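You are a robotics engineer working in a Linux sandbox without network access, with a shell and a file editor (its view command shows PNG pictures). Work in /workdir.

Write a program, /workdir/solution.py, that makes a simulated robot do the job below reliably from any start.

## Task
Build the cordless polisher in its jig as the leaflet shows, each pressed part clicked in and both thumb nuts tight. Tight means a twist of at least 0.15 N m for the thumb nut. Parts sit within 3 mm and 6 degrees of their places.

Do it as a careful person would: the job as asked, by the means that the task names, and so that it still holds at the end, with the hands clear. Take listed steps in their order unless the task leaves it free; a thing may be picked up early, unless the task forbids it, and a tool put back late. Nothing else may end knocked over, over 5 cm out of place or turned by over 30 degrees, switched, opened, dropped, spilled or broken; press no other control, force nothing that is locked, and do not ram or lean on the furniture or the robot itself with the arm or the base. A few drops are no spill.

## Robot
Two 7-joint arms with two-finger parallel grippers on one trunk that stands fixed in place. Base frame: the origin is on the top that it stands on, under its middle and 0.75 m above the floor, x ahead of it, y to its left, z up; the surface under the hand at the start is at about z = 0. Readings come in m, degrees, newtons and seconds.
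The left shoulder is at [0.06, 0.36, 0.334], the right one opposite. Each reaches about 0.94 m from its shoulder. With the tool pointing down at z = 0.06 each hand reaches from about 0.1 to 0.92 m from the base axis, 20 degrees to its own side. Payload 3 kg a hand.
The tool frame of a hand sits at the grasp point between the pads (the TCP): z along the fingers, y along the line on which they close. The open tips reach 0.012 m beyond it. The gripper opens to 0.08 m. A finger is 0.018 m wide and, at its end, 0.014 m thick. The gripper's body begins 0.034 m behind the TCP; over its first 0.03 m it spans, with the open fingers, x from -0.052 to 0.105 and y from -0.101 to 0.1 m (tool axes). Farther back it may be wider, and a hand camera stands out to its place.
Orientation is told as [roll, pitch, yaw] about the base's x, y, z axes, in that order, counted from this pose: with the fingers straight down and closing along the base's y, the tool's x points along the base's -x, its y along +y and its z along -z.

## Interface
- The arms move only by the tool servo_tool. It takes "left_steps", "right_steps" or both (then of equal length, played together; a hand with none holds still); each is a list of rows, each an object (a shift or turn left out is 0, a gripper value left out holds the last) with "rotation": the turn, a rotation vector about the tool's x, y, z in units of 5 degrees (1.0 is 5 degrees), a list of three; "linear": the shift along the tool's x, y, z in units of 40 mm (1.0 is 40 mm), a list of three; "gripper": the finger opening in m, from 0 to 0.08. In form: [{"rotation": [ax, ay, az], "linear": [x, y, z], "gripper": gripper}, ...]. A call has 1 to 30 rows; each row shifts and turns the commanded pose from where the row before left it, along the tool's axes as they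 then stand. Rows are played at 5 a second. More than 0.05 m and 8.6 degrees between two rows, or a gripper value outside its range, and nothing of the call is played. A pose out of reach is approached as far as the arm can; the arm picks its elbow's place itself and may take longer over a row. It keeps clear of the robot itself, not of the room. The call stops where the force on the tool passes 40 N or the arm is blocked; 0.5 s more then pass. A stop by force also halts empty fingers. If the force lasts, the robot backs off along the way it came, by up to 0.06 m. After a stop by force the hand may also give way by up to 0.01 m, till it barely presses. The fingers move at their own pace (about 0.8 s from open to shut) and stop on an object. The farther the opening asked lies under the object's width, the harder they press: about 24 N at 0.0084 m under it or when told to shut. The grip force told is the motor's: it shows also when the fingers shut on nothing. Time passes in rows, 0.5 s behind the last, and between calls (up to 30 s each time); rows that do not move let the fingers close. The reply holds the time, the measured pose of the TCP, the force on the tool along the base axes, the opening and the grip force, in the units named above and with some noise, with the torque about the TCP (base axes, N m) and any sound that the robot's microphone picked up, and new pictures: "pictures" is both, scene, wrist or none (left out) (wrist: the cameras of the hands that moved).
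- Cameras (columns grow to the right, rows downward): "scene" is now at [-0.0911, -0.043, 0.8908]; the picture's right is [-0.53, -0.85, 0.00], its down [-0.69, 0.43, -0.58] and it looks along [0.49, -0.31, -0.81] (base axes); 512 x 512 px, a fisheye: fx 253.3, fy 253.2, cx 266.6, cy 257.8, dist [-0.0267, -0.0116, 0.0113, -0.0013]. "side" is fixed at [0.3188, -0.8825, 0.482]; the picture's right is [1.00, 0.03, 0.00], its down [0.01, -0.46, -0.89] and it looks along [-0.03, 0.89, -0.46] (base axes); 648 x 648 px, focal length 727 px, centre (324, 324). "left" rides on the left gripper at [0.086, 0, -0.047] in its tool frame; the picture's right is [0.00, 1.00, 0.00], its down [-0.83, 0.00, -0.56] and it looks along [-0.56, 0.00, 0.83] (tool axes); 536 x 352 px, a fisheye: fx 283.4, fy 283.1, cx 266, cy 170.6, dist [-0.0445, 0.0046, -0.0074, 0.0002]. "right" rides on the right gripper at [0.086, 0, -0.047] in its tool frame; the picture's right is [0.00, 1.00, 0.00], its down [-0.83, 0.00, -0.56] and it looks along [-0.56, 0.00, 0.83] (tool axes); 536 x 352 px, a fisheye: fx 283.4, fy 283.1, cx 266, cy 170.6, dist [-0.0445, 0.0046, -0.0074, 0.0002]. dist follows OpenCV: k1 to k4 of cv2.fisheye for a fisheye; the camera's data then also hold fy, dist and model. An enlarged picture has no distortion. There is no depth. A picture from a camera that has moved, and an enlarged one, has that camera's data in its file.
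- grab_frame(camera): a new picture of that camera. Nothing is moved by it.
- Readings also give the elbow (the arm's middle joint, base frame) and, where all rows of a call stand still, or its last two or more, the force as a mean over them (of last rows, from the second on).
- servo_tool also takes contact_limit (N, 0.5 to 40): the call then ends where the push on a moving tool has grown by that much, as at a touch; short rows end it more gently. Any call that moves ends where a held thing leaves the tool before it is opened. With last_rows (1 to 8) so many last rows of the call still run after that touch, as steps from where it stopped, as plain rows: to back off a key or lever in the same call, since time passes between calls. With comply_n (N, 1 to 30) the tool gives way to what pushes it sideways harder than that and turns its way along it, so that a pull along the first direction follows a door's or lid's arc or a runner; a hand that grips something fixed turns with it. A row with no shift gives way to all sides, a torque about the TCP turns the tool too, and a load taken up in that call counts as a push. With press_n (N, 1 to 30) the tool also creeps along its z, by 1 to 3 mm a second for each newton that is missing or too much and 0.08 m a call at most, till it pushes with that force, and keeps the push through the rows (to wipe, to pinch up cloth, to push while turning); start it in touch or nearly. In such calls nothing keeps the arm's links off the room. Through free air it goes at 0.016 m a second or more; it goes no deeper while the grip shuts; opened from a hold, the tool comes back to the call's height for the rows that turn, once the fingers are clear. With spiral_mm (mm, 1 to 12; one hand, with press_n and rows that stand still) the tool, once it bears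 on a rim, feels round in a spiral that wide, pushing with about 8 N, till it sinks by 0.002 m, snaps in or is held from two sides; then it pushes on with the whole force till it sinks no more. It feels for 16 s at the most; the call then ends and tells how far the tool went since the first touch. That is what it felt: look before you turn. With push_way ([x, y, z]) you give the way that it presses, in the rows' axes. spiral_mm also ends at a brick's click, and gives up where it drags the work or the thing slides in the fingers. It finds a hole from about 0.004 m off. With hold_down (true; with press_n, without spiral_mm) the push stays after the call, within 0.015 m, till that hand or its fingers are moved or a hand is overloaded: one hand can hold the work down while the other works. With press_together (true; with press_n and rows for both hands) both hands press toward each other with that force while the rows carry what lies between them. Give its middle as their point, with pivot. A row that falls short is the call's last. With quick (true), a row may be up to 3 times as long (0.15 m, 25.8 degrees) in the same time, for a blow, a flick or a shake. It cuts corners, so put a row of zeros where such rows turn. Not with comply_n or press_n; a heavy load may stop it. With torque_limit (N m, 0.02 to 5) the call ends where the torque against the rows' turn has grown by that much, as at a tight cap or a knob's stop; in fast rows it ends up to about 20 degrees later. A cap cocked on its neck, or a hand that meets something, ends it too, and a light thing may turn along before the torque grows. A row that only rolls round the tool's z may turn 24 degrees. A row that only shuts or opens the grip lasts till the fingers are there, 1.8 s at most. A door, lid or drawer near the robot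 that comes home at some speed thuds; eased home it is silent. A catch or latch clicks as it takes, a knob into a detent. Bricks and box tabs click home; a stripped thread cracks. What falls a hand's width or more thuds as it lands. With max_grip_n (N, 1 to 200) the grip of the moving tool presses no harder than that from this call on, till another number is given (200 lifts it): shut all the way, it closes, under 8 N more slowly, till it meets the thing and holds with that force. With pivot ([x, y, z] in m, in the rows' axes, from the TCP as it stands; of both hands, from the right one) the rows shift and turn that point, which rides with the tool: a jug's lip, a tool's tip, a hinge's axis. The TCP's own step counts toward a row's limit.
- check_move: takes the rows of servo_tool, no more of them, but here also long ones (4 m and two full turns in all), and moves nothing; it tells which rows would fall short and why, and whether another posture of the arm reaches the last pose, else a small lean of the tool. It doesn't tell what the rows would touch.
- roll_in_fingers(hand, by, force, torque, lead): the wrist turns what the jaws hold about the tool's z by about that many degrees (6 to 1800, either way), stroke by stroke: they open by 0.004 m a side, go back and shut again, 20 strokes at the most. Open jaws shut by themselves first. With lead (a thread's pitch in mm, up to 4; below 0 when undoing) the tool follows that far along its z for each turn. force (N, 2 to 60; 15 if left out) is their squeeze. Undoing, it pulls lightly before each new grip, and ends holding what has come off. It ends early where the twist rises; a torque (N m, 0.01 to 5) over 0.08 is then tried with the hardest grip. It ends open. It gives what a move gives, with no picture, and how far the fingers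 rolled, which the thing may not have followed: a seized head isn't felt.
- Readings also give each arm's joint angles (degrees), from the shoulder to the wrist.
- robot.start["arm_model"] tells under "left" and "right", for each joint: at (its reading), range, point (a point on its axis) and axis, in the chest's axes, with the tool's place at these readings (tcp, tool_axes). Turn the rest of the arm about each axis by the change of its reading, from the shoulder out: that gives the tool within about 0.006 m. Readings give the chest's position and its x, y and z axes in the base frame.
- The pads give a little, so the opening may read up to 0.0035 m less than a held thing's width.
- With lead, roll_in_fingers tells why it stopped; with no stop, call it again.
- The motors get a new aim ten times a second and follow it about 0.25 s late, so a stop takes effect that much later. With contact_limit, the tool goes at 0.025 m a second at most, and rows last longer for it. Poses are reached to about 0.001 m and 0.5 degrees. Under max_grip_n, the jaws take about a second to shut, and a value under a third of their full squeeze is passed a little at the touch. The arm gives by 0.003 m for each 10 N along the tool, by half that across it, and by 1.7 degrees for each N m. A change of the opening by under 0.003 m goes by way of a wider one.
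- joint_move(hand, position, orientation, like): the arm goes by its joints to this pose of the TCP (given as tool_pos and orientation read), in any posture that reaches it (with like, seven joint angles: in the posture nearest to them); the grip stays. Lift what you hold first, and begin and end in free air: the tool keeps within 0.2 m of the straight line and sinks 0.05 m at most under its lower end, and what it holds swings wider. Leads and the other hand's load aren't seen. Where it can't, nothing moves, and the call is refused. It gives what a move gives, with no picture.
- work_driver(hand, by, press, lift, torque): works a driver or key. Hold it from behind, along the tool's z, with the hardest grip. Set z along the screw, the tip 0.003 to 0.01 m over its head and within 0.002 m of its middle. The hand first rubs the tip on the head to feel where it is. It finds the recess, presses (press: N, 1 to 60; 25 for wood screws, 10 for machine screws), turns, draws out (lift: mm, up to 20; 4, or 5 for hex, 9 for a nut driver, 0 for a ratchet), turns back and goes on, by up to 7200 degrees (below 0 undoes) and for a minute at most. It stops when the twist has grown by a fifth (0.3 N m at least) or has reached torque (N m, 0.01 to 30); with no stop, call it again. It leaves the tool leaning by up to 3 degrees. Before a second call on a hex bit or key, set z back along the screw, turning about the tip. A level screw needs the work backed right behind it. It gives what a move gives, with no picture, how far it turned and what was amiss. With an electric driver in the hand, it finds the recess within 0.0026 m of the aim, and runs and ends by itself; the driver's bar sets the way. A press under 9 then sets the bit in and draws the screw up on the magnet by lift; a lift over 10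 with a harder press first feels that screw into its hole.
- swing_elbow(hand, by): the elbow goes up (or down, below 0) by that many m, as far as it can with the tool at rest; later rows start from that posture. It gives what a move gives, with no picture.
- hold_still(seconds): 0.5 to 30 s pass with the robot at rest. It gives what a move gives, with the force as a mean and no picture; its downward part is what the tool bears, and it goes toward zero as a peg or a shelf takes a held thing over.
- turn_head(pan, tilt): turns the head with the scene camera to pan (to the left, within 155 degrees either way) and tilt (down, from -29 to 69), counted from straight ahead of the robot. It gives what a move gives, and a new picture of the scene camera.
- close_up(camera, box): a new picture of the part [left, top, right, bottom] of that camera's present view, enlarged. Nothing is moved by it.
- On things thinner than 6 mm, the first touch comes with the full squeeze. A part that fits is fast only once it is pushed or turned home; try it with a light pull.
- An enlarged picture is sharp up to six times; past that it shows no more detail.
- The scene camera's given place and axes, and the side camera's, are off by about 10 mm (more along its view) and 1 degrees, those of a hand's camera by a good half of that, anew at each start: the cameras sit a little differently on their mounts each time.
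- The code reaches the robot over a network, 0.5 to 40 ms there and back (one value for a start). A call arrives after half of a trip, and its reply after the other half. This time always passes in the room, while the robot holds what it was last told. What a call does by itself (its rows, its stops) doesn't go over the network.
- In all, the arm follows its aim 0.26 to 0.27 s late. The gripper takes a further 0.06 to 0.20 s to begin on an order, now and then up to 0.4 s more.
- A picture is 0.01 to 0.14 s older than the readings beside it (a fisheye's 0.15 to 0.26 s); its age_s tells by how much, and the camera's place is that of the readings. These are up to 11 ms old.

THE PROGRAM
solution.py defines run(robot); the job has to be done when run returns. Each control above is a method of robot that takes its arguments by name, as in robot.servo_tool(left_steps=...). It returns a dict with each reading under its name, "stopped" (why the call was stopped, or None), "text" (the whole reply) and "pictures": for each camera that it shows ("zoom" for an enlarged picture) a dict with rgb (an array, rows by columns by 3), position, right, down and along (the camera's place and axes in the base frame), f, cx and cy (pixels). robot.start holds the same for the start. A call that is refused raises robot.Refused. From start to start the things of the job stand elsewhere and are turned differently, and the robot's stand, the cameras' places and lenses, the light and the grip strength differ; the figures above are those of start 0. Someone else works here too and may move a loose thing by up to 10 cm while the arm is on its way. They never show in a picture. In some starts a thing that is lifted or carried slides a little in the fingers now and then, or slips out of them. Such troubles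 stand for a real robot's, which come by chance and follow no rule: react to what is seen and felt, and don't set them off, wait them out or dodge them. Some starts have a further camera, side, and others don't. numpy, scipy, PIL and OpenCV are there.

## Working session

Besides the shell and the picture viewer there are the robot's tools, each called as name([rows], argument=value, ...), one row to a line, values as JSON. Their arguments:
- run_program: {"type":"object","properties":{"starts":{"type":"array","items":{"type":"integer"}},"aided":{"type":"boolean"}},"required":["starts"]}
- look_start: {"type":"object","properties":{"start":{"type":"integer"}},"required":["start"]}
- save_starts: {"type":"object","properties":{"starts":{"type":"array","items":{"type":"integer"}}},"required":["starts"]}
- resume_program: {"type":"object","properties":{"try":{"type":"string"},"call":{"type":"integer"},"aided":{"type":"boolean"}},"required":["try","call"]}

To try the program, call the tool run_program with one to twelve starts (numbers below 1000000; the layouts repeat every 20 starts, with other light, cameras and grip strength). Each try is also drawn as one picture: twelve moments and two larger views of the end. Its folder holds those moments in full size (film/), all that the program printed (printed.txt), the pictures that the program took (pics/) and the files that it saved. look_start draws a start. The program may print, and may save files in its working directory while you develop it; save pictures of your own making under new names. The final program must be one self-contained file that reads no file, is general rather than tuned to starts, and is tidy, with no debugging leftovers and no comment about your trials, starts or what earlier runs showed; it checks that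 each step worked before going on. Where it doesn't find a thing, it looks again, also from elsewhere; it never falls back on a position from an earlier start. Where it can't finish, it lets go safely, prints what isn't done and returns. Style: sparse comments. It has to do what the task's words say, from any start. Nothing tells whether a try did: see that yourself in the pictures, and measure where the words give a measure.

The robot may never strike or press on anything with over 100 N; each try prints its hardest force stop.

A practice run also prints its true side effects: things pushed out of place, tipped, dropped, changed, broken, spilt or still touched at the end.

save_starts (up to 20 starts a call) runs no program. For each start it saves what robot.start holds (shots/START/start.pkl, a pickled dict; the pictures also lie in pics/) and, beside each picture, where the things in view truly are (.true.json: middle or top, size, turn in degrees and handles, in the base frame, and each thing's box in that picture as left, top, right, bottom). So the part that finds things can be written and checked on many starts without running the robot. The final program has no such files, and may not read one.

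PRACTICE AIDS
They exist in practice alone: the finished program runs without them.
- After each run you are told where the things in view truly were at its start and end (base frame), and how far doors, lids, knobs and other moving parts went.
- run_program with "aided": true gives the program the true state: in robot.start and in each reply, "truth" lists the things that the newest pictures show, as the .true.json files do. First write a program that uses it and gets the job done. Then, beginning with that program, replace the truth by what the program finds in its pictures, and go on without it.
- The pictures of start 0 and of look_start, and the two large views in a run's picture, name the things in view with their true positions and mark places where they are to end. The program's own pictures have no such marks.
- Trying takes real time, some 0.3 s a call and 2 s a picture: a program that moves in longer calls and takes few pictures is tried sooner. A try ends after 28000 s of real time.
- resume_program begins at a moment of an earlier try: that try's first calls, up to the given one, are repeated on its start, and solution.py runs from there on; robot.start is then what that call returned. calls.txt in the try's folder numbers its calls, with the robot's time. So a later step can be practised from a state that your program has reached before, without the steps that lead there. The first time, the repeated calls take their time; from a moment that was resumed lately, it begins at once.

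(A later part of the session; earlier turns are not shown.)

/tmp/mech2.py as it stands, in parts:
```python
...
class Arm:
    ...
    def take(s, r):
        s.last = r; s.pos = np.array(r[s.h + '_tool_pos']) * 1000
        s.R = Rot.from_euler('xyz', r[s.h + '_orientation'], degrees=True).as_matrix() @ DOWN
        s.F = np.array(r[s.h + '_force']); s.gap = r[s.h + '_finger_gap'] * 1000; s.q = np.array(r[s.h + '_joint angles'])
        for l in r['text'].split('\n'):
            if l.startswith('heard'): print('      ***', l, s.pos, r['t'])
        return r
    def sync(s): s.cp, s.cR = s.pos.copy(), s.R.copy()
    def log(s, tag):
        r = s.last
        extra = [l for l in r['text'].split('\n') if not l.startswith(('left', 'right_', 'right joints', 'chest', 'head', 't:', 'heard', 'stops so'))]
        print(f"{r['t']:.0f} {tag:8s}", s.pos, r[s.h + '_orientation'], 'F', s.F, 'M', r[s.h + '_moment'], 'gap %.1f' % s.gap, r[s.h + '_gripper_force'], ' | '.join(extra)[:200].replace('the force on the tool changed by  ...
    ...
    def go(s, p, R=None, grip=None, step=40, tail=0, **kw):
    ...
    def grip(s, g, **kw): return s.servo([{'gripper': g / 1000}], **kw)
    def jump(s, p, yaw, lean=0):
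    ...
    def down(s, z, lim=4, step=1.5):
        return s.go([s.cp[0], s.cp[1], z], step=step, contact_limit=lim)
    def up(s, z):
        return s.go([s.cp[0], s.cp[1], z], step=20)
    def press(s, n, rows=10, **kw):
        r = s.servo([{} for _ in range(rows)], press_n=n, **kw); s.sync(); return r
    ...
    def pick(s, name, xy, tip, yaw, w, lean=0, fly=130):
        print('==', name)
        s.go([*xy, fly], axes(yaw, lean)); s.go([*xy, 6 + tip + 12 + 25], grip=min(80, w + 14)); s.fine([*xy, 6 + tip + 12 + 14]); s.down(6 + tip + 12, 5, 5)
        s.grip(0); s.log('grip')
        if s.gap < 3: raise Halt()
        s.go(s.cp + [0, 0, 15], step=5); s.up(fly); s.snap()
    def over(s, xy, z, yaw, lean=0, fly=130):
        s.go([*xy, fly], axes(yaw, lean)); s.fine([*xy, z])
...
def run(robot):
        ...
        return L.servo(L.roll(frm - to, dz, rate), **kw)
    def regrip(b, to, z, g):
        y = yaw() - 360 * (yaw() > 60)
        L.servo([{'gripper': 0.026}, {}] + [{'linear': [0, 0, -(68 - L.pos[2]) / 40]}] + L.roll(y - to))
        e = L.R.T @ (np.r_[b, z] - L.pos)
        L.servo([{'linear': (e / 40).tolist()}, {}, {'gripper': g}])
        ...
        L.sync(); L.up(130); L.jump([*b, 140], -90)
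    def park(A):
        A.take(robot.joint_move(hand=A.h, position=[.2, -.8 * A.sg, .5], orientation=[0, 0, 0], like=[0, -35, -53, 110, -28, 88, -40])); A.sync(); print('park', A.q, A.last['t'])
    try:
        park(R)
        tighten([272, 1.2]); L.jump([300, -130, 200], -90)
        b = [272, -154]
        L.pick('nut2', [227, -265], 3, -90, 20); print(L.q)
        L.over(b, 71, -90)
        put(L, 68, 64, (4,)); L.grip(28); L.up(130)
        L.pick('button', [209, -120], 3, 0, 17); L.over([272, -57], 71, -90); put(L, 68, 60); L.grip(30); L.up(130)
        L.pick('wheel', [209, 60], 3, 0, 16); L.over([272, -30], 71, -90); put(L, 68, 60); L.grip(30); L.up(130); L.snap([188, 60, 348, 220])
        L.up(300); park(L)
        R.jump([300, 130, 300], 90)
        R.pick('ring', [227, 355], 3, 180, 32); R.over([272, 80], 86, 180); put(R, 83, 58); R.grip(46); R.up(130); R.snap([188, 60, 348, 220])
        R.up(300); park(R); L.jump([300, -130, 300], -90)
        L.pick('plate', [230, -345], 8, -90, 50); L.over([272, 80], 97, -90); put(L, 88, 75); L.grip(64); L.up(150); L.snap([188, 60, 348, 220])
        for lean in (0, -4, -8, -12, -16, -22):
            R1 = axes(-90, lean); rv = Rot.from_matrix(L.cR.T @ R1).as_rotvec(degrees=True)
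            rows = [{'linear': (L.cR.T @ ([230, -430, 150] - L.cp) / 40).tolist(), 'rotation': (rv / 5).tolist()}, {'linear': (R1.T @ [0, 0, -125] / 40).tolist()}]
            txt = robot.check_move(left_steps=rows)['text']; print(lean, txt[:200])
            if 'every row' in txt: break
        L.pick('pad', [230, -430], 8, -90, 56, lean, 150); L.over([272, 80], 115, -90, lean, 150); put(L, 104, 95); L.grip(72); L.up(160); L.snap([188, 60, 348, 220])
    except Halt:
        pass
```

```bash
cd /workdir; python - <<'E'
s=open('/tmp/mech2.py').read()
i=s.index("    def regrip(")
s=s[:i]+'''    def park(A):
        A.take(robot.joint_move(hand=A.h, position=[.2, -.8 * A.sg, .5], orientation=[0, 0, 0], like=[0, -36, -53, 111, -28, 92, -48])); A.sync()
    def tamp(A, xy, top, ns=(4, 8, 14)):
        A.jump([*xy, 110], 90); A.go([*xy, top + 12 + 6], grip=0); A.down(top + 12 - 2, 2, 1); A.log('touch')
        for n in ns: A.press(n, 5); A.log(f'press{n}')
        A.up(110)
    def shove(A, xy, z, r):
        A.jump([xy[0], xy[1] + r + 9 + 3, 110], 90); A.go([xy[0], xy[1] + r + 9 + 3, z + 12], grip=0)
        for k in range(22):
            A.go(A.cp + [0, -.35, 0], tail=2)
            print('   ', A.pos, A.F)
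            if 'pop' in A.last['text'] or A.F[1] > 22: break
        A.go(A.cp + [0, 8, 0]); A.up(110)
    try:
        L.up(420); R.up(420); park(L); R.jump([300, 130, 200], 90)
        R.pick('bearing', [307, 155], 6, 180, 26); R.over([272, 80], 38, 180); R.down(31.7); R.log('down')
        if R.pos[2] > 33: R.press(6, 5, spiral_mm=3); R.log('spiral')
        R.grip(32); R.up(110); tamp(R, [272, 88], 21, (4, 8, 14, 22, 30))
        R.pick('spindle', [232, 155], 34, 90, 8); R.over([272, 80], 72, 90); R.down(53, 2, 1); R.log('down')
        for n in (2, 4, 6, 9): R.press(n, 5); R.log(f'press{n}')
        R.grip(22); R.up(110); tamp(R, [272, 80], 68, (4,))
        shove(R, [272, 80], 60, 4); tamp(R, [272, 80], 68)
        R.pick('speed', [307, 215], 12, 90, 36); R.over([272, -30], 44, 90); R.down(30, 2, 1); R.log('down')
        if R.pos[2] > 38: R.press(6, 5, spiral_mm=3); R.log('spiral')
        for n in (2, 4, 6, 9): R.press(n, 5); R.log(f'press{n}')
        R.grip(44); R.up(110); tamp(R, [272, -30], 53, (4,))
        R.jump([272 + 14 + 6, -30, 110], 90); R.go([272 + 14 + 6, -30, 45 + 12], grip=0)
        for k in range(22):
            R.go(R.cp + [-.35, 0, 0], tail=2); print('   ', R.pos, R.F)
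            if 'pop' in R.last['text'] or R.F[0] > 22: break
        R.go(R.cp + [8, 0, 0]); R.up(110); tamp(R, [272, -30], 53)
    except Halt:
        pass
'''
open('solution.py','w').write(s)
E
```

```text
(no output)
```

run_program(starts=[0])

```text
start 0: the program ran to its end; ended at 182 s after 145 calls; force stops 0; side effects: none; picture: runs/020_start0/film.png
truly, at the start (base frame, m): ball bearing middle [0.307, 0.155, 0.012], turned -90.0 degrees; spindle bush middle [0.227, 0.215, 0.012], turned -90.0 degrees; motor middle [0.227, 0.285, 0.017], turned -90.0 degrees; battery pack middle [0.302, 0.355, 0.016], turned -90.0 degrees; top shell middle [0.316, -0.327, 0.018], turned -90.0 degrees; balance ring middle [0.227, 0.355, 0.012], turned -90.0 degrees; geared spindle middle [0.232, 0.155, 0.035], turned -90.0 degrees; speed control middle [0.307, 0.215, 0.028], turned -90.0 degrees; switch middle [0.307, 0.27, 0.028], turned -90.0 degrees; thumb nut middle [0.227, -0.21, 0.012], turned -90.0 degrees; thumb nut middle [0.227, -0.265, 0.012], turned -90.0 degrees; speed wheel middle [0.209, 0.06, 0.012], turned -90.0 degrees; power button middle [0.209, -0.12, 0.012], turned -90.0 degrees; backing plate middle [0.23, -0.345, 0.02], turned -90.0 degrees; polishing pad middle [0.23, -0.43, 0.017], turned -90.0 degrees; white helmet right vent slider middle [0.702, -0.182, 0.246], slid to -0.0 (shut 0.0, open 0.009)
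truly, at the end (base frame, m): ball bearing middle [0.272, 0.08, 0.016], turned -92.0 degrees; spindle bush middle [0.227, 0.215, 0.012], turned -90.0 degrees; motor middle [0.227, 0.285, 0.017], turned -90.0 degrees; battery pack middle [0.302, 0.355, 0.016], turned -90.0 degrees; top shell middle [0.316, -0.327, 0.018], turned -90.0 degrees; balance ring middle [0.227, 0.355, 0.012], turned -90.0 degrees; geared spindle middle [0.272, 0.08, 0.039], turned -90.0 degrees; speed control middle [0.272, -0.03, 0.032], turned -90.0 degrees; switch middle [0.307, 0.27, 0.028], turned -90.0 degrees; thumb nut middle [0.227, -0.21, 0.012], turned -90.0 degrees; thumb nut middle [0.227, -0.265, 0.012], turned -90.0 degrees; speed wheel middle [0.209, 0.06, 0.012], turned -90.0 degrees; power button middle [0.209, -0.12, 0.012], turned -90.0 degrees; backing plate middle [0.23, -0.345, 0.02], turned -90.0 degrees; polishing pad middle [0.23, -0.43, 0.017], turned -90.0 degrees; polisher housing middle [0.272, -0.03, 0.03], turned -90.0 degrees
truly, parts that move: white helmet right vent slider slides from 0 (shut) to 9 (open) mm: -0 at the start, -0 to -0 on the way, -0 at the end
.7, 0.7], [0.1, -0.2]]
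130 down     [272.  -29.9  34.6] [0.0, 0.0, 89.7] F [-0.5 -0.6  0.2] M [0.02, 0.02, 0.02] gap 35.4 23.6 stopped in row 6 (right hand): touch
131 press2   [272.1 -29.7  33.2] [0.0, 0.0, 89.7] F [ 0.4 -1.  -0.2] M [-0.02, 0.0, -0.02] gap 35.4 23.9 
133 press4   [272.1 -30.   31.1] [0.0, 0.0, 89.7] F [-0.4 -1.7  4.6] M [-0.01, -0.01, 0.03] gap 35.4 23.9 
134 press6   [272.2 -29.9  31. ] [0.0, 0.0, 89.7] F [-1.  -2.5  6.4] M [-0.03, 0.0, 0.02] gap 35.4 24.2 
136 press9   [272.2 -29.8  30.9] [0.0, -0.1, 89.7] F [-0.7 -2.4  7.9] M [0.01, 0.02, -0.02] gap 35.4 23.8 
   jump 0.8s [-0.4  0.1 -0.2] [0.0, 0.0, 89.7] [ 55.    1.7   2.3 157.7  -0.2  20.6 -32.3] None
      *** heard: snap [272.1 -30.   66.1] 142.1
142 touch    [272.1 -30.   66.1] [0.0, 0.0, 90.0] F [-0.8  0.7  0.3] M [-0.01, 0.02, 0.0] gap 0.1 14.8 stopped in row 6 (right hand): touch
144 press4   [272.2 -29.8  65.2] [0.0, 0.0, 90.0] F [-0.4 -1.2  4. ] M [-0.03, 0.04, -0.01] gap 0.1 14.4 
   jump 0.8s [ 0.   0.6 -0.3] [0.1, 0.0, 90.1] [ 52.5   3.2   2.3 155.6  -0.2  21.3 -35.1] None
    [291.6 -30.3  56.5] [ 0.5  0.2 -0.1]
    [291.6 -30.3  56.6] [-0.3  0.7 -0.3]
    [290.9 -29.9  56.7] [0.2 0.3 0.2]
    [290.9 -29.9  56.7] [-0.4  0.3 -0.2]
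    [289.4 -30.1  56.6] [-0.3 -0.1 -0.8]
    [289.4 -30.1  56.6] [-0.5  0.1 -0.8]
    [289.4 -30.1  56.6] [-0.5 -0.6 -0.3]
    [288.7 -29.4  56.7] [0.7 0.  0.1]
    [288.7 -29.4  56.7] [ 0.1 -0.5  0.5]
    [288.7 -29.3  56.7] [-0.1 -0.9  0.4]
    [287.7 -29.8  56.9] [ 1.3 -0.1  0.7]
    [287.7 -29.8  56.9] [1.8 1.1 0.5]
    [287.7 -29.8  56.9] [ 1.4 -0.5  0.7]
    [287.3 -29.8  57.2] [ 1.3  0.3 -0.3]
    [286.4 -29.7  57.4] [2.8 0.6 1. ]
    [286.4 -29.7  57.4] [2.4 1.1 0.8]
    [286.4 -29.8  57.4] [1.8 1.8 0.3]
    [285.7 -29.9  57.7] [2.7 1.8 0.5]
    [285.5 -29.9  57.6] [4.1 1.3 2.6]
    [285.5 -29.9  57.6] [3.1 0.7 2.1]
    [285.5 -29.9  57.6] [ 4.2 -0.4  2.1]
    [285.  -30.1  57.8] [5.3 0.  3.2]
   jump 0.8s [ 0.  -0.5  0. ] [-0.1, 0.0, 90.0] [ 52.5   1.7   4.8 157.8  -0.5  20.5 -32.4] None
177 touch    [272.  -30.1  65.5] [0.0, 0.0, 90.0] F [-0.4 -0.1  0.2] M [0.01, 0.0, 0.02] gap 0.1 14.7 stopped in row 8 (right hand): touch
178 press4   [272.1 -30.1  65.4] [0.0, 0.0, 90.0] F [ 0.  -0.6  3.7] M [0.02, -0.02, -0.03] gap 0.1 14.4 
180 press8   [272.1 -29.9  65.3] [0.0, 0.0, 90.0] F [-2.4 -2.   9.5] M [-0.01, 0.03, 0.03] gap 0.1 14.5 
181 press14  [272.3 -29.7  65.2] [0.0, -0.1, 90.0] F [-3.  -3.9 14.4] M [-0.01, 0.04, 0.01] gap 0.1 15.0
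```

```bash
cd /workdir; cut -c1-150 runs/020_start0/printed.txt | grep -v "jump" | sed 's/ M \[.*gap/ gap/'
```

```text
== bearing
   fine [[0.0, 0.5], [-0.2, 0.8], [0.2, -0.6], [0.2, -0.5]]
20 grip     [306.6 155.7  24.2] [0.1, 0.1, 180.0] F [-0.3 -1.3  0.8] gap 24.7 23.6 
   fine [[1.7, 0.9], [0.0, 0.5], [-0.5, -0.7], [-0.5, -0.7]]
28 down     [272.6  80.7  34.3] [0.1, 0.1, 180.0] F [-0.1  0.   0.2] gap 24.7 23.9 stopped in row 5 (right hand): touch
35 spiral   [271.6  78.4  30.6] [-1.4, -0.1, -179.8] F [0.4 1.4 0.3] gap 24.7 23.9 the right tool went since the first touch: [
43 touch    [271.8  88.2  33.5] [0.0, -0.2, 89.8] F [1.  0.2 0.6] gap 0.1 18.7 stopped in row 8 (right hand): touch
45 press4   [271.9  88.3  33.4] [0.0, -0.2, 89.8] F [-1.3 -2.1  4.9] gap 0.1 19.3 
46 press8   [272.   88.5  33.4] [0.0, -0.1, 89.8] F [-0.8 -2.5  7.9] gap 0.1 19.0 
48 press14  [272.   88.5  33.3] [-0.1, -0.2, 89.7] F [-1.5 -3.5 15.4] gap 0.1 18.3 
50 press22  [272.1  88.5  33.3] [-0.1, -0.1, 89.7] F [-2.4 -5.3 21.4] gap 0.1 18.9 
51 press30  [272.2  88.5  33.2] [-0.1, -0.1, 89.7] F [-3.3 -9.2 30. ] gap 0.1 18.8 
== spindle
   fine [[1.1, 1.2], [-0.1, 0.8], [0.0, -0.3]]
59 grip     [231.8 155.4  39.9] [0.0, -0.1, 90.2] F [ 0.8 -0.2 -0.1] gap 7.5 24.4 
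   fine [[0.3, 0.8], [0.4, 0.9], [-0.1, 0.2]]
      *** heard: snap [271.8  80.1  44.3] 68.6
69 down     [271.8  80.1  44.3] [0.2, 0.0, 90.2] F [ 0.8 -0.7 -1.6] gap 7.5 24.2 stopped in row 18 (right hand): touch
70 press2   [271.9  80.3  43.9] [0.2, 0.1, 90.2] F [-0.3 -0.9  2. ] gap 7.5 23.7 
72 press4   [272.   80.4  43.9] [0.2, 0.1, 90.2] F [-0.8 -1.2  2.4] gap 7.5 24.2 
73 press6   [272.   80.5  43.9] [0.2, 0.1, 90.2] F [-1.3 -1.7  4.7] gap 7.5 24.1 
75 press9   [272.1  80.6  43.9] [0.1, 0.0, 90.2] F [-0.3 -0.8  7.5] gap 7.5 23.9 
82 touch    [272.3  79.4  80.6] [0.2, 0.0, 90.2] F [-1.  -0.3 -0.3] gap 0.0 17.0 stopped in row 8 (right hand): touch
83 press4   [272.4  79.6  80.6] [0.2, 0.0, 90.2] F [-0.6 -0.9  4.2] gap 0.0 15.9 
    [272.2  96.7  71.8] [-0.2  0.  -0.4]
    [271.8  95.8  71.8] [ 0.   0.3 -0.2]
    [271.8  95.8  71.7] [0.7 0.1 0.6]
    [272.   94.4  71.6] [0.8 0.6 0.6]
    [272.   94.4  71.6] [ 0.6  0.3 -0.3]
    [272.   94.4  71.6] [-0.6 -0.1 -0.2]
    [271.6  93.7  71.8] [ 1.2  0.1 -0.5]
    [271.6  93.6  71.8] [-0.4 -0.5  0.5]
    [272.7  93.3  71.9] [0.1 0.1 0.4]
    [272.6  93.3  71.9] [0.2 0.9 0.6]
    [271.8  92.5  71.9] [ 0.1  1.5 -0.2]
    [271.7  92.4  71.8] [0.2 1.2 0. ]
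    [271.7  92.4  71.8] [ 0.4  0.2 -0.1]
    [271.7  92.4  71.8] [0.5 1.5 0. ]
      *** heard: pop [272.2  91.2  71.6] 102.4
    [272.2  91.2  71.6] [ 0.4  0.1 -0.1]
      *** heard: snap [272.   80.4  80.5] 107.7
108 touch    [272.   80.4  80.5] [0.2, 0.0, 90.2] F [ 0.  -0.7  1.4] gap 0.0 17.0 stopped in row 8 (right hand): touch
109 press4   [272.1  80.5  80.5] [0.1, 0.0, 90.2] F [-1.3 -1.4  5.2] gap 0.0 17.2 
111 press8   [272.2  80.8  80.4] [0.1, 0.0, 90.2] F [-0.8 -2.6  8.4] gap 0.0 16.3 
112 press14  [272.3  80.9  80.4] [0.0, -0.1, 90.2] F [-0.8 -1.4 12. ] gap 0.0 16.8 
== speed
   fine [[-0.8, 0.8], [0.1, 0.2]]
120 grip     [307.1 214.7  24.5] [0.0, 0.0, 89.7] F [-0.4 -0.2  0.3] gap 35.4 23.8 
   fine [[0.6, 0.5], [0.7, 0.7], [0.1, -0.2]]
130 down     [272.  -29.9  34.6] [0.0, 0.0, 89.7] F [-0.5 -0.6  0.2] gap 35.4 23.6 stopped in row 6 (right hand): touch
131 press2   [272.1 -29.7  33.2] [0.0, 0.0, 89.7] F [ 0.4 -1.  -0.2] gap 35.4 23.9 
133 press4   [272.1 -30.   31.1] [0.0, 0.0, 89.7] F [-0.4 -1.7  4.6] gap 35.4 23.9 
134 press6   [272.2 -29.9  31. ] [0.0, 0.0, 89.7] F [-1.  -2.5  6.4] gap 35.4 24.2 
136 press9   [272.2 -29.8  30.9] [0.0, -0.1, 89.7] F [-0.7 -2.4  7.9] gap 35.4 23.8 
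      *** heard: snap [272.1 -30.   66.1] 142.1
142 touch    [272.1 -30.   66.1] [0.0, 0.0, 90.0] F [-0.8  0.7  0.3] gap 0.1 14.8 stopped in row 6 (right hand): touch
144 press4   [272.2 -29.8  65.2] [0.0, 0.0, 90.0] F [-0.4 -1.2  4. ] gap 0.1 14.4 
    [291.6 -30.3  56.5] [ 0.5  0.2 -0.1]
    [291.6 -30.3  56.6] [-0.3  0.7 -0.3]
    [290.9 -29.9  56.7] [0.2 0.3 0.2]
    [290.9 -29.9  56.7] [-0.4  0.3 -0.2]
    [289.4 -30.1  56.6] [-0.3 -0.1 -0.8]
    [289.4 -30.1  56.6] [-0.5  0.1 -0.8]
    [289.4 -30.1  56.6] [-0.5 -0.6 -0.3]
    [288.7 -29.4  56.7] [0.7 0.  0.1]
    [288.7 -29.4  56.7] [ 0.1 -0.5  0.5]
    [288.7 -29.3  56.7] [-0.1 -0.9  0.4]
    [287.7 -29.8  56.9] [ 1.3 -0.1  0.7]
    [287.7 -29.8  56.9] [1.8 1.1 0.5]
    [287.7 -29.8  56.9] [ 1.4 -0.5  0.7]
    [287.3 -29.8  57.2] [ 1.3  0.3 -0.3]
    [286.4 -29.7  57.4] [2.8 0.6 1. ]
    [286.4 -29.7  57.4] [2.4 1.1 0.8]
    [286.4 -29.8  57.4] [1.8 1.8 0.3]
    [285.7 -29.9  57.7] [2.7 1.8 0.5]
    [285.5 -29.9  57.6] [4.1 1.3 2.6]
    [285.5 -29.9  57.6] [3.1 0.7 2.1]
    [285.5 -29.9  57.6] [ 4.2 -0.4  2.1]
    [285.  -30.1  57.8] [5.3 0.  3.2]
177 touch    [272.  -30.1  65.5] [0.0, 0.0, 90.0] F [-0.4 -0.1  0.2] gap 0.1 14.7 stopped in row 8 (right hand): touch
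178 press4   [272.1 -30.1  65.4] [0.0, 0.0, 90.0] F [ 0.  -0.6  3.7] gap 0.1 14.4 
180 press8   [272.1 -29.9  65.3] [0.0, 0.0, 90.0] F [-2.4 -2.   9.5] gap 0.1 14.5 
181 press14  [272.3 -29.7  65.2] [0.0, -0.1, 90.0] F [-3.  -3.9 14.4] gap 0.1 15.0 
```

```bash
cd /workdir; ls; ls dev runs | head -80; cat dev/kin.py dev/base.py; cat /tmp/head.py
```

```text
dev
pics
runs
shots
solution.py
start0
dev:
ba.py
base.py
kin.py
mech.py

runs:
003_start0
004_start0
005_start0
006_start0
007_start0
008_start0
009_start0
010_start0
011_start1
011_start2
011_start3
011_start4
011_start5
011_start6
011_start7
011_start8
012_start0
013_start0
014_start0
015_start0
016_start0
017_start0
018_start0
019_start0
020_start0
import numpy as np, pickle
from scipy.spatial.transform import Rotation as Rot
from scipy.optimize import least_squares
S=pickle.load(open('/workdir/shots/0/start.pkl','rb'))
DOWN=np.diag([-1.,1,-1])
def fk(hand,q,pts=False):
    m=S['arm_model'][hand]
    R=np.eye(3);t=np.zeros(3);P=[]
    for i in range(7):
        a=np.array(m['axis'][i]);a/=np.linalg.norm(a);p=np.array(m['point'][i])
        P.append(R@p+t+[0,0,.334])
        Ri=Rot.from_rotvec(a*np.radians(q[i]-m['at'][i])).as_matrix()
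        t=R@(p-Ri@p)+t;R=R@Ri
    pos=R@np.array(m['tcp'])+t+[0,0,.334];A=R@np.array(m['tool_axes']).T
    return (pos,A,P) if pts else (pos,A)
def ik(hand,p,rpy,n=30,seed=0):
    m=S['arm_model'][hand];rg=np.array(m['range'])
    T=Rot.from_euler('xyz',rpy,degrees=True).as_matrix()@DOWN
    rng=np.random.default_rng(seed);out=[]
    def f(q):
        pos,A=fk(hand,q)
        return np.r_[(pos-p)*100,Rot.from_matrix(A@T.T).as_rotvec()*30]
    for k in range(n):
        r=least_squares(f,rng.uniform(rg[:,0]+1,rg[:,1]-1),bounds=(rg[:,0],rg[:,1]),max_nfev=60)
        if r.cost<1e-4: out.append(r.x)
    return out
if __name__=='__main__':
    np.set_printoptions(suppress=True,precision=2,linewidth=200)
    for hand,p,y in [('right',[.23,-.43,.02],0),('left',[.23,-.43,.02],-90),('left',[.227,.355,.018],0),('right',[.227,.355,.018],90),('right',[.23,-.345,.025],0)]:
        print(hand,p,y)
        for q in ik(hand,np.array(p),[0,0,y],20): print('  ',q.round(0),fk(hand,q,True)[2][3])
import numpy as np, cv2, pickle
from scipy.spatial.transform import Rotation as Rot

DOWN = np.diag([-1.0, 1.0, -1.0])

def tool_axes(rpy):
    return Rot.from_euler('xyz', rpy, degrees=True).as_matrix() @ DOWN

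class Arm:
    def __init__(s, robot, hand, st):
        s.r, s.h, s.st = robot, hand, st
    @property
    def pos(s): return np.array(s.st['last'][s.h + '_tool_pos'])
    @property
    def R(s): return tool_axes(s.st['last'][s.h + '_orientation'])
    def rows(s, p, R, step=0.045, turn=8.0, p0=None, R0=None):
        p0 = s.pos if p0 is None else p0
        R0 = s.R if R0 is None else R0
        rv = Rot.from_matrix(R0.T @ R).as_rotvec()
        n = int(max(1, np.ceil(np.linalg.norm(p - p0) / step), np.ceil(np.degrees(np.linalg.norm(rv)) / turn)))
        out = []
        for i in range(n):
            Ri = R0 @ Rot.from_rotvec(rv * i / n).as_matrix()
            out.append({'linear': (Ri.T @ (p - p0) / n / 0.04).tolist(), 'rotation': (np.degrees(rv) / n / 5).tolist()})
        return out
    def servo(s, rows, **kw):
        r = s.r.servo_tool(**{s.h + '_steps': rows}, **kw)
        s.st['last'] = r
        return r
    def go(s, p, rpy=None, grip=None, **kw):
        R = s.R if rpy is None else tool_axes(rpy)
        rows = s.rows(np.array(p, float), R)
        if grip is not None:
            rows[0]['gripper'] = grip
        for i in range(0, len(rows), 30):
            r = s.servo(rows[i:i + 30], **kw)
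        print(s.h, 'go', np.round(p, 4), rpy, '->', r[s.h + '_tool_pos'], r[s.h + '_orientation'], r['stopped'], r[s.h + '_joint angles'])
        return r

def save(name, pic):
    cv2.imwrite(name + '.png', pic['rgb'][..., ::-1])
    pickle.dump(pic, open(name + '.pkl', 'wb'))

def project(pic, P):
    d = np.asarray(P, float) - pic['position']
    x, y, z = d @ pic['right'], d @ pic['down'], d @ pic['along']
    if pic.get('model') == 'fisheye':
        r = np.hypot(x, y) + 1e-12
        t = np.arctan2(r, z)
        k = pic['dist']
        s = t * (1 + k[0] * t**2 + k[1] * t**4 + k[2] * t**6 + k[3] * t**8) / r
        return np.stack([pic['cx'] + pic['f'] * s * x, pic['cy'] + pic['fy'] * s * y], -1)
    return np.stack([pic['cx'] + pic['f'] * x / z, pic['cy'] + pic['f'] * y / z], -1)

def zoom_at(robot, arm, cam0, P, half, name):
    r = robot.hold_still(seconds=0.5); arm.st['last'] = r
    h = arm.h
    pic = dict(cam0)
    R = arm.R
    pic['position'] = arm.pos + R @ [0.086, 0, -0.047]
    pic['right'], pic['down'], pic['along'] = R @ [0, 1, 0], R @ [-0.8262, 0, -0.5633], R @ [-0.5633, 0, 0.8262]
    u, v = project(pic, P)
    u, v = np.clip(u, half, 536 - half), np.clip(v, half, 352 - half)
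    z = robot.close_up(camera=h, box=[int(u - half), int(v - half), int(u + half), int(v + half)])
    p = z['pictures']['zoom']; p['tcp'] = arm.pos; p['R'] = R; p['keys'] = list(z.keys())
    save(name, p)
import numpy as np, cv2, pickle
from scipy.spatial.transform import Rotation as Rot
np.set_printoptions(suppress=True, precision=1, linewidth=200)
DOWN = np.diag([-1.0, 1.0, -1.0])
def axes(yaw, lean=0):
    return Rot.from_euler('ZY', [yaw, lean], degrees=True).as_matrix() @ DOWN
class Halt(Exception): pass
class Arm:
    def __init__(s, robot, hand):
        s.r, s.h = robot, hand; s.sg = 1 if hand == 'right' else -1
        s.take(robot.hold_still(seconds=.5)); s.sync()
    def take(s, r):
        s.last = r; s.pos = np.array(r[s.h + '_tool_pos']) * 1000
        s.R = Rot.from_euler('xyz', r[s.h + '_orientation'], degrees=True).as_matrix() @ DOWN
        s.F = np.array(r[s.h + '_force']); s.gap = r[s.h + '_finger_gap'] * 1000; s.q = np.array(r[s.h + '_joint angles'])
        for l in r['text'].split('\n'):
            if l.startswith('heard'): print('      ***', l, s.pos, r['t'])
        return r
    def sync(s): s.cp, s.cR = s.pos.copy(), s.R.copy()
    def log(s, tag):
        r = s.last
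        extra = [l for l in r['text'].split('\n') if not l.startswith(('left', 'right_', 'right joints', 'chest', 'head', 't:', 'heard', 'stops so'))]
        print(f"{r['t']:.0f} {tag:8s}", s.pos, r[s.h + '_orientation'], 'F', s.F, 'M', r[s.h + '_moment'], 'gap %.1f' % s.gap, r[s.h + '_gripper_force'], ' | '.join(extra)[:200].replace('the force on the tool changed by as much as was asked; the commanded pose now lies on the row\'s line, as far along as the tool got', 'touch'))
    def servo(s, rows, **kw):
        return s.take(s.r.servo_tool(**{s.h + '_steps': rows}, **kw))
    def go(s, p, R=None, grip=None, step=40, tail=0, **kw):
        p = np.array(p, float); R = s.cR if R is None else R
        rv = Rot.from_matrix(s.cR.T @ R).as_rotvec()
        n = int(max(1, np.ceil(np.linalg.norm(p - s.cp) / step), np.ceil(np.degrees(np.linalg.norm(rv)) / 8)))
        rows = [{'linear': ((s.cR @ Rot.from_rotvec(rv * i / n).as_matrix()).T @ (p - s.cp) / n / 40).tolist(), 'rotation': (np.degrees(rv) / n / 5).tolist()} for i in range(n)] + [{} for _ in range(tail)]
        if grip is not None: rows[0]['gripper'] = grip / 1000
        for i in range(0, len(rows), 30):
            r = s.servo(rows[i:i + 30], **kw)
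            if r['stopped']:
                if 'contact_limit' not in kw: s.log('STOP'); raise Halt()
                d = (p - s.cp) / np.linalg.norm(p - s.cp)
                s.cp = s.cp + d * ((s.pos - s.cp) @ d); return r
        s.cp, s.cR = p, R
        return r
    def grip(s, g, **kw): return s.servo([{'gripper': g / 1000}], **kw)
    def jump(s, p, yaw, lean=0):
        t0 = s.last['t']
        d = np.array(p[:2]) - [60, -360 * s.sg]; az = np.degrees(np.arctan2(d[1], d[0])) * s.sg
        r = np.hypot(*d) - 88; h = p[2] + 207 - 334; D = np.hypot(r, h)
        j2 = 90 - np.degrees(np.arctan2(h, r) + np.arccos(np.clip((326.6**2 + D * D - 392.8**2) / (2 * 326.6 * D), -1, 1))) - 14.6
        j4 = 206.7 - np.degrees(np.arccos(np.clip((326.6**2 + 392.8**2 - D * D) / (2 * 326.6 * 392.8), -1, 1)))
        R = axes(yaw, lean)
        s.take(s.r.joint_move(hand=s.h, position=(np.array(p) / 1000).tolist(), orientation=Rot.from_matrix(R @ DOWN).as_euler('xyz', degrees=True).tolist(), like=[az, j2, 0, j4, 0, 180 - j2 - j4, az - yaw * s.sg]))
        s.cp, s.cR = np.array(p, float), R
        print('   jump %.1fs' % (s.last['t'] - t0), s.pos - p, s.last[s.h + '_orientation'], s.q, s.last['stopped'])
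    def fine(s, p, tol=0.35):
        p = np.array(p, float); s.go(p); es = []
        for k in range(4):
            e = p - s.pos; es.append(np.round(e[:2], 1).tolist())
            if np.hypot(*e[:2]) < tol or k == 3: break
            if np.hypot(*e[:2]) > 5: s.log('FAR'); raise Halt()
            s.go(s.cp + np.r_[e[:2] * .7, 0])
        print('   fine', es)
    def down(s, z, lim=4, step=1.5):
        return s.go([s.cp[0], s.cp[1], z], step=step, contact_limit=lim)
    def up(s, z):
        return s.go([s.cp[0], s.cp[1], z], step=20)
    def press(s, n, rows=10, **kw):
        r = s.servo([{} for _ in range(rows)], press_n=n, **kw); s.sync(); return r
    def snap(s, box=[158, 132, 378, 352]):
        s.r.close_up(camera=s.h, box=box)
    def pick(s, name, xy, tip, yaw, w, lean=0, fly=130):
        print('==', name)
        s.jump([*xy, fly], yaw, lean); s.go([*xy, 6 + tip + 12 + 25], grip=min(80, w + 14)); s.fine([*xy, 6 + tip + 12 + 4]); s.down(6 + tip + 12, 5)
        s.grip(0); s.log('grip')
        s.go(s.cp + [0, 0, 15], step=5); s.up(fly); s.snap()
    def over(s, xy, z, yaw, lean=0, fly=130):
        s.jump([*xy, fly], yaw, lean); s.fine([*xy, z])
    def roll(s, deg, dz=0, rate=24):
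        n = int(np.ceil(abs(deg) / rate))
        return [{'rotation': [0, 0, deg / n / 5], 'linear': [0, 0, dz / n / 40]} for _ in range(n)]

def run(robot):
    L, R = Arm(robot, 'left'), Arm(robot, 'right')
    def ramp(A, ns=(8, 16, 24)):
        for n in ns: A.press(n, 6, comply_n=2); A.log(f'press{n}')
    def put(A, rim, goal, ns=(8, 14, 20)):
        A.down(goal - 3, 4); A.log('down')
        if A.pos[2] > rim - 1.5: A.press(6, 5, spiral_mm=3); A.log('spiral')
        ramp(A, ns)
    def truth():
        r = robot.grab_frame(camera='left'); T = r['truth']
        T = T['left'] if isinstance(T, dict) and 'left' in T else T
        T = T['things'] if isinstance(T, dict) else T
        print('        ', [(t['centre'], t['yaw'], t.get('foot_top_z')) for t in T if 'nut' in t['name'] and t['centre'][2] > .03])
    def yaw(): return L.last['left_orientation'][2]
    def spin(to, frm, dz=0, rate=24, **kw):
        return L.servo(L.roll(frm - to, dz, rate), **kw)
```

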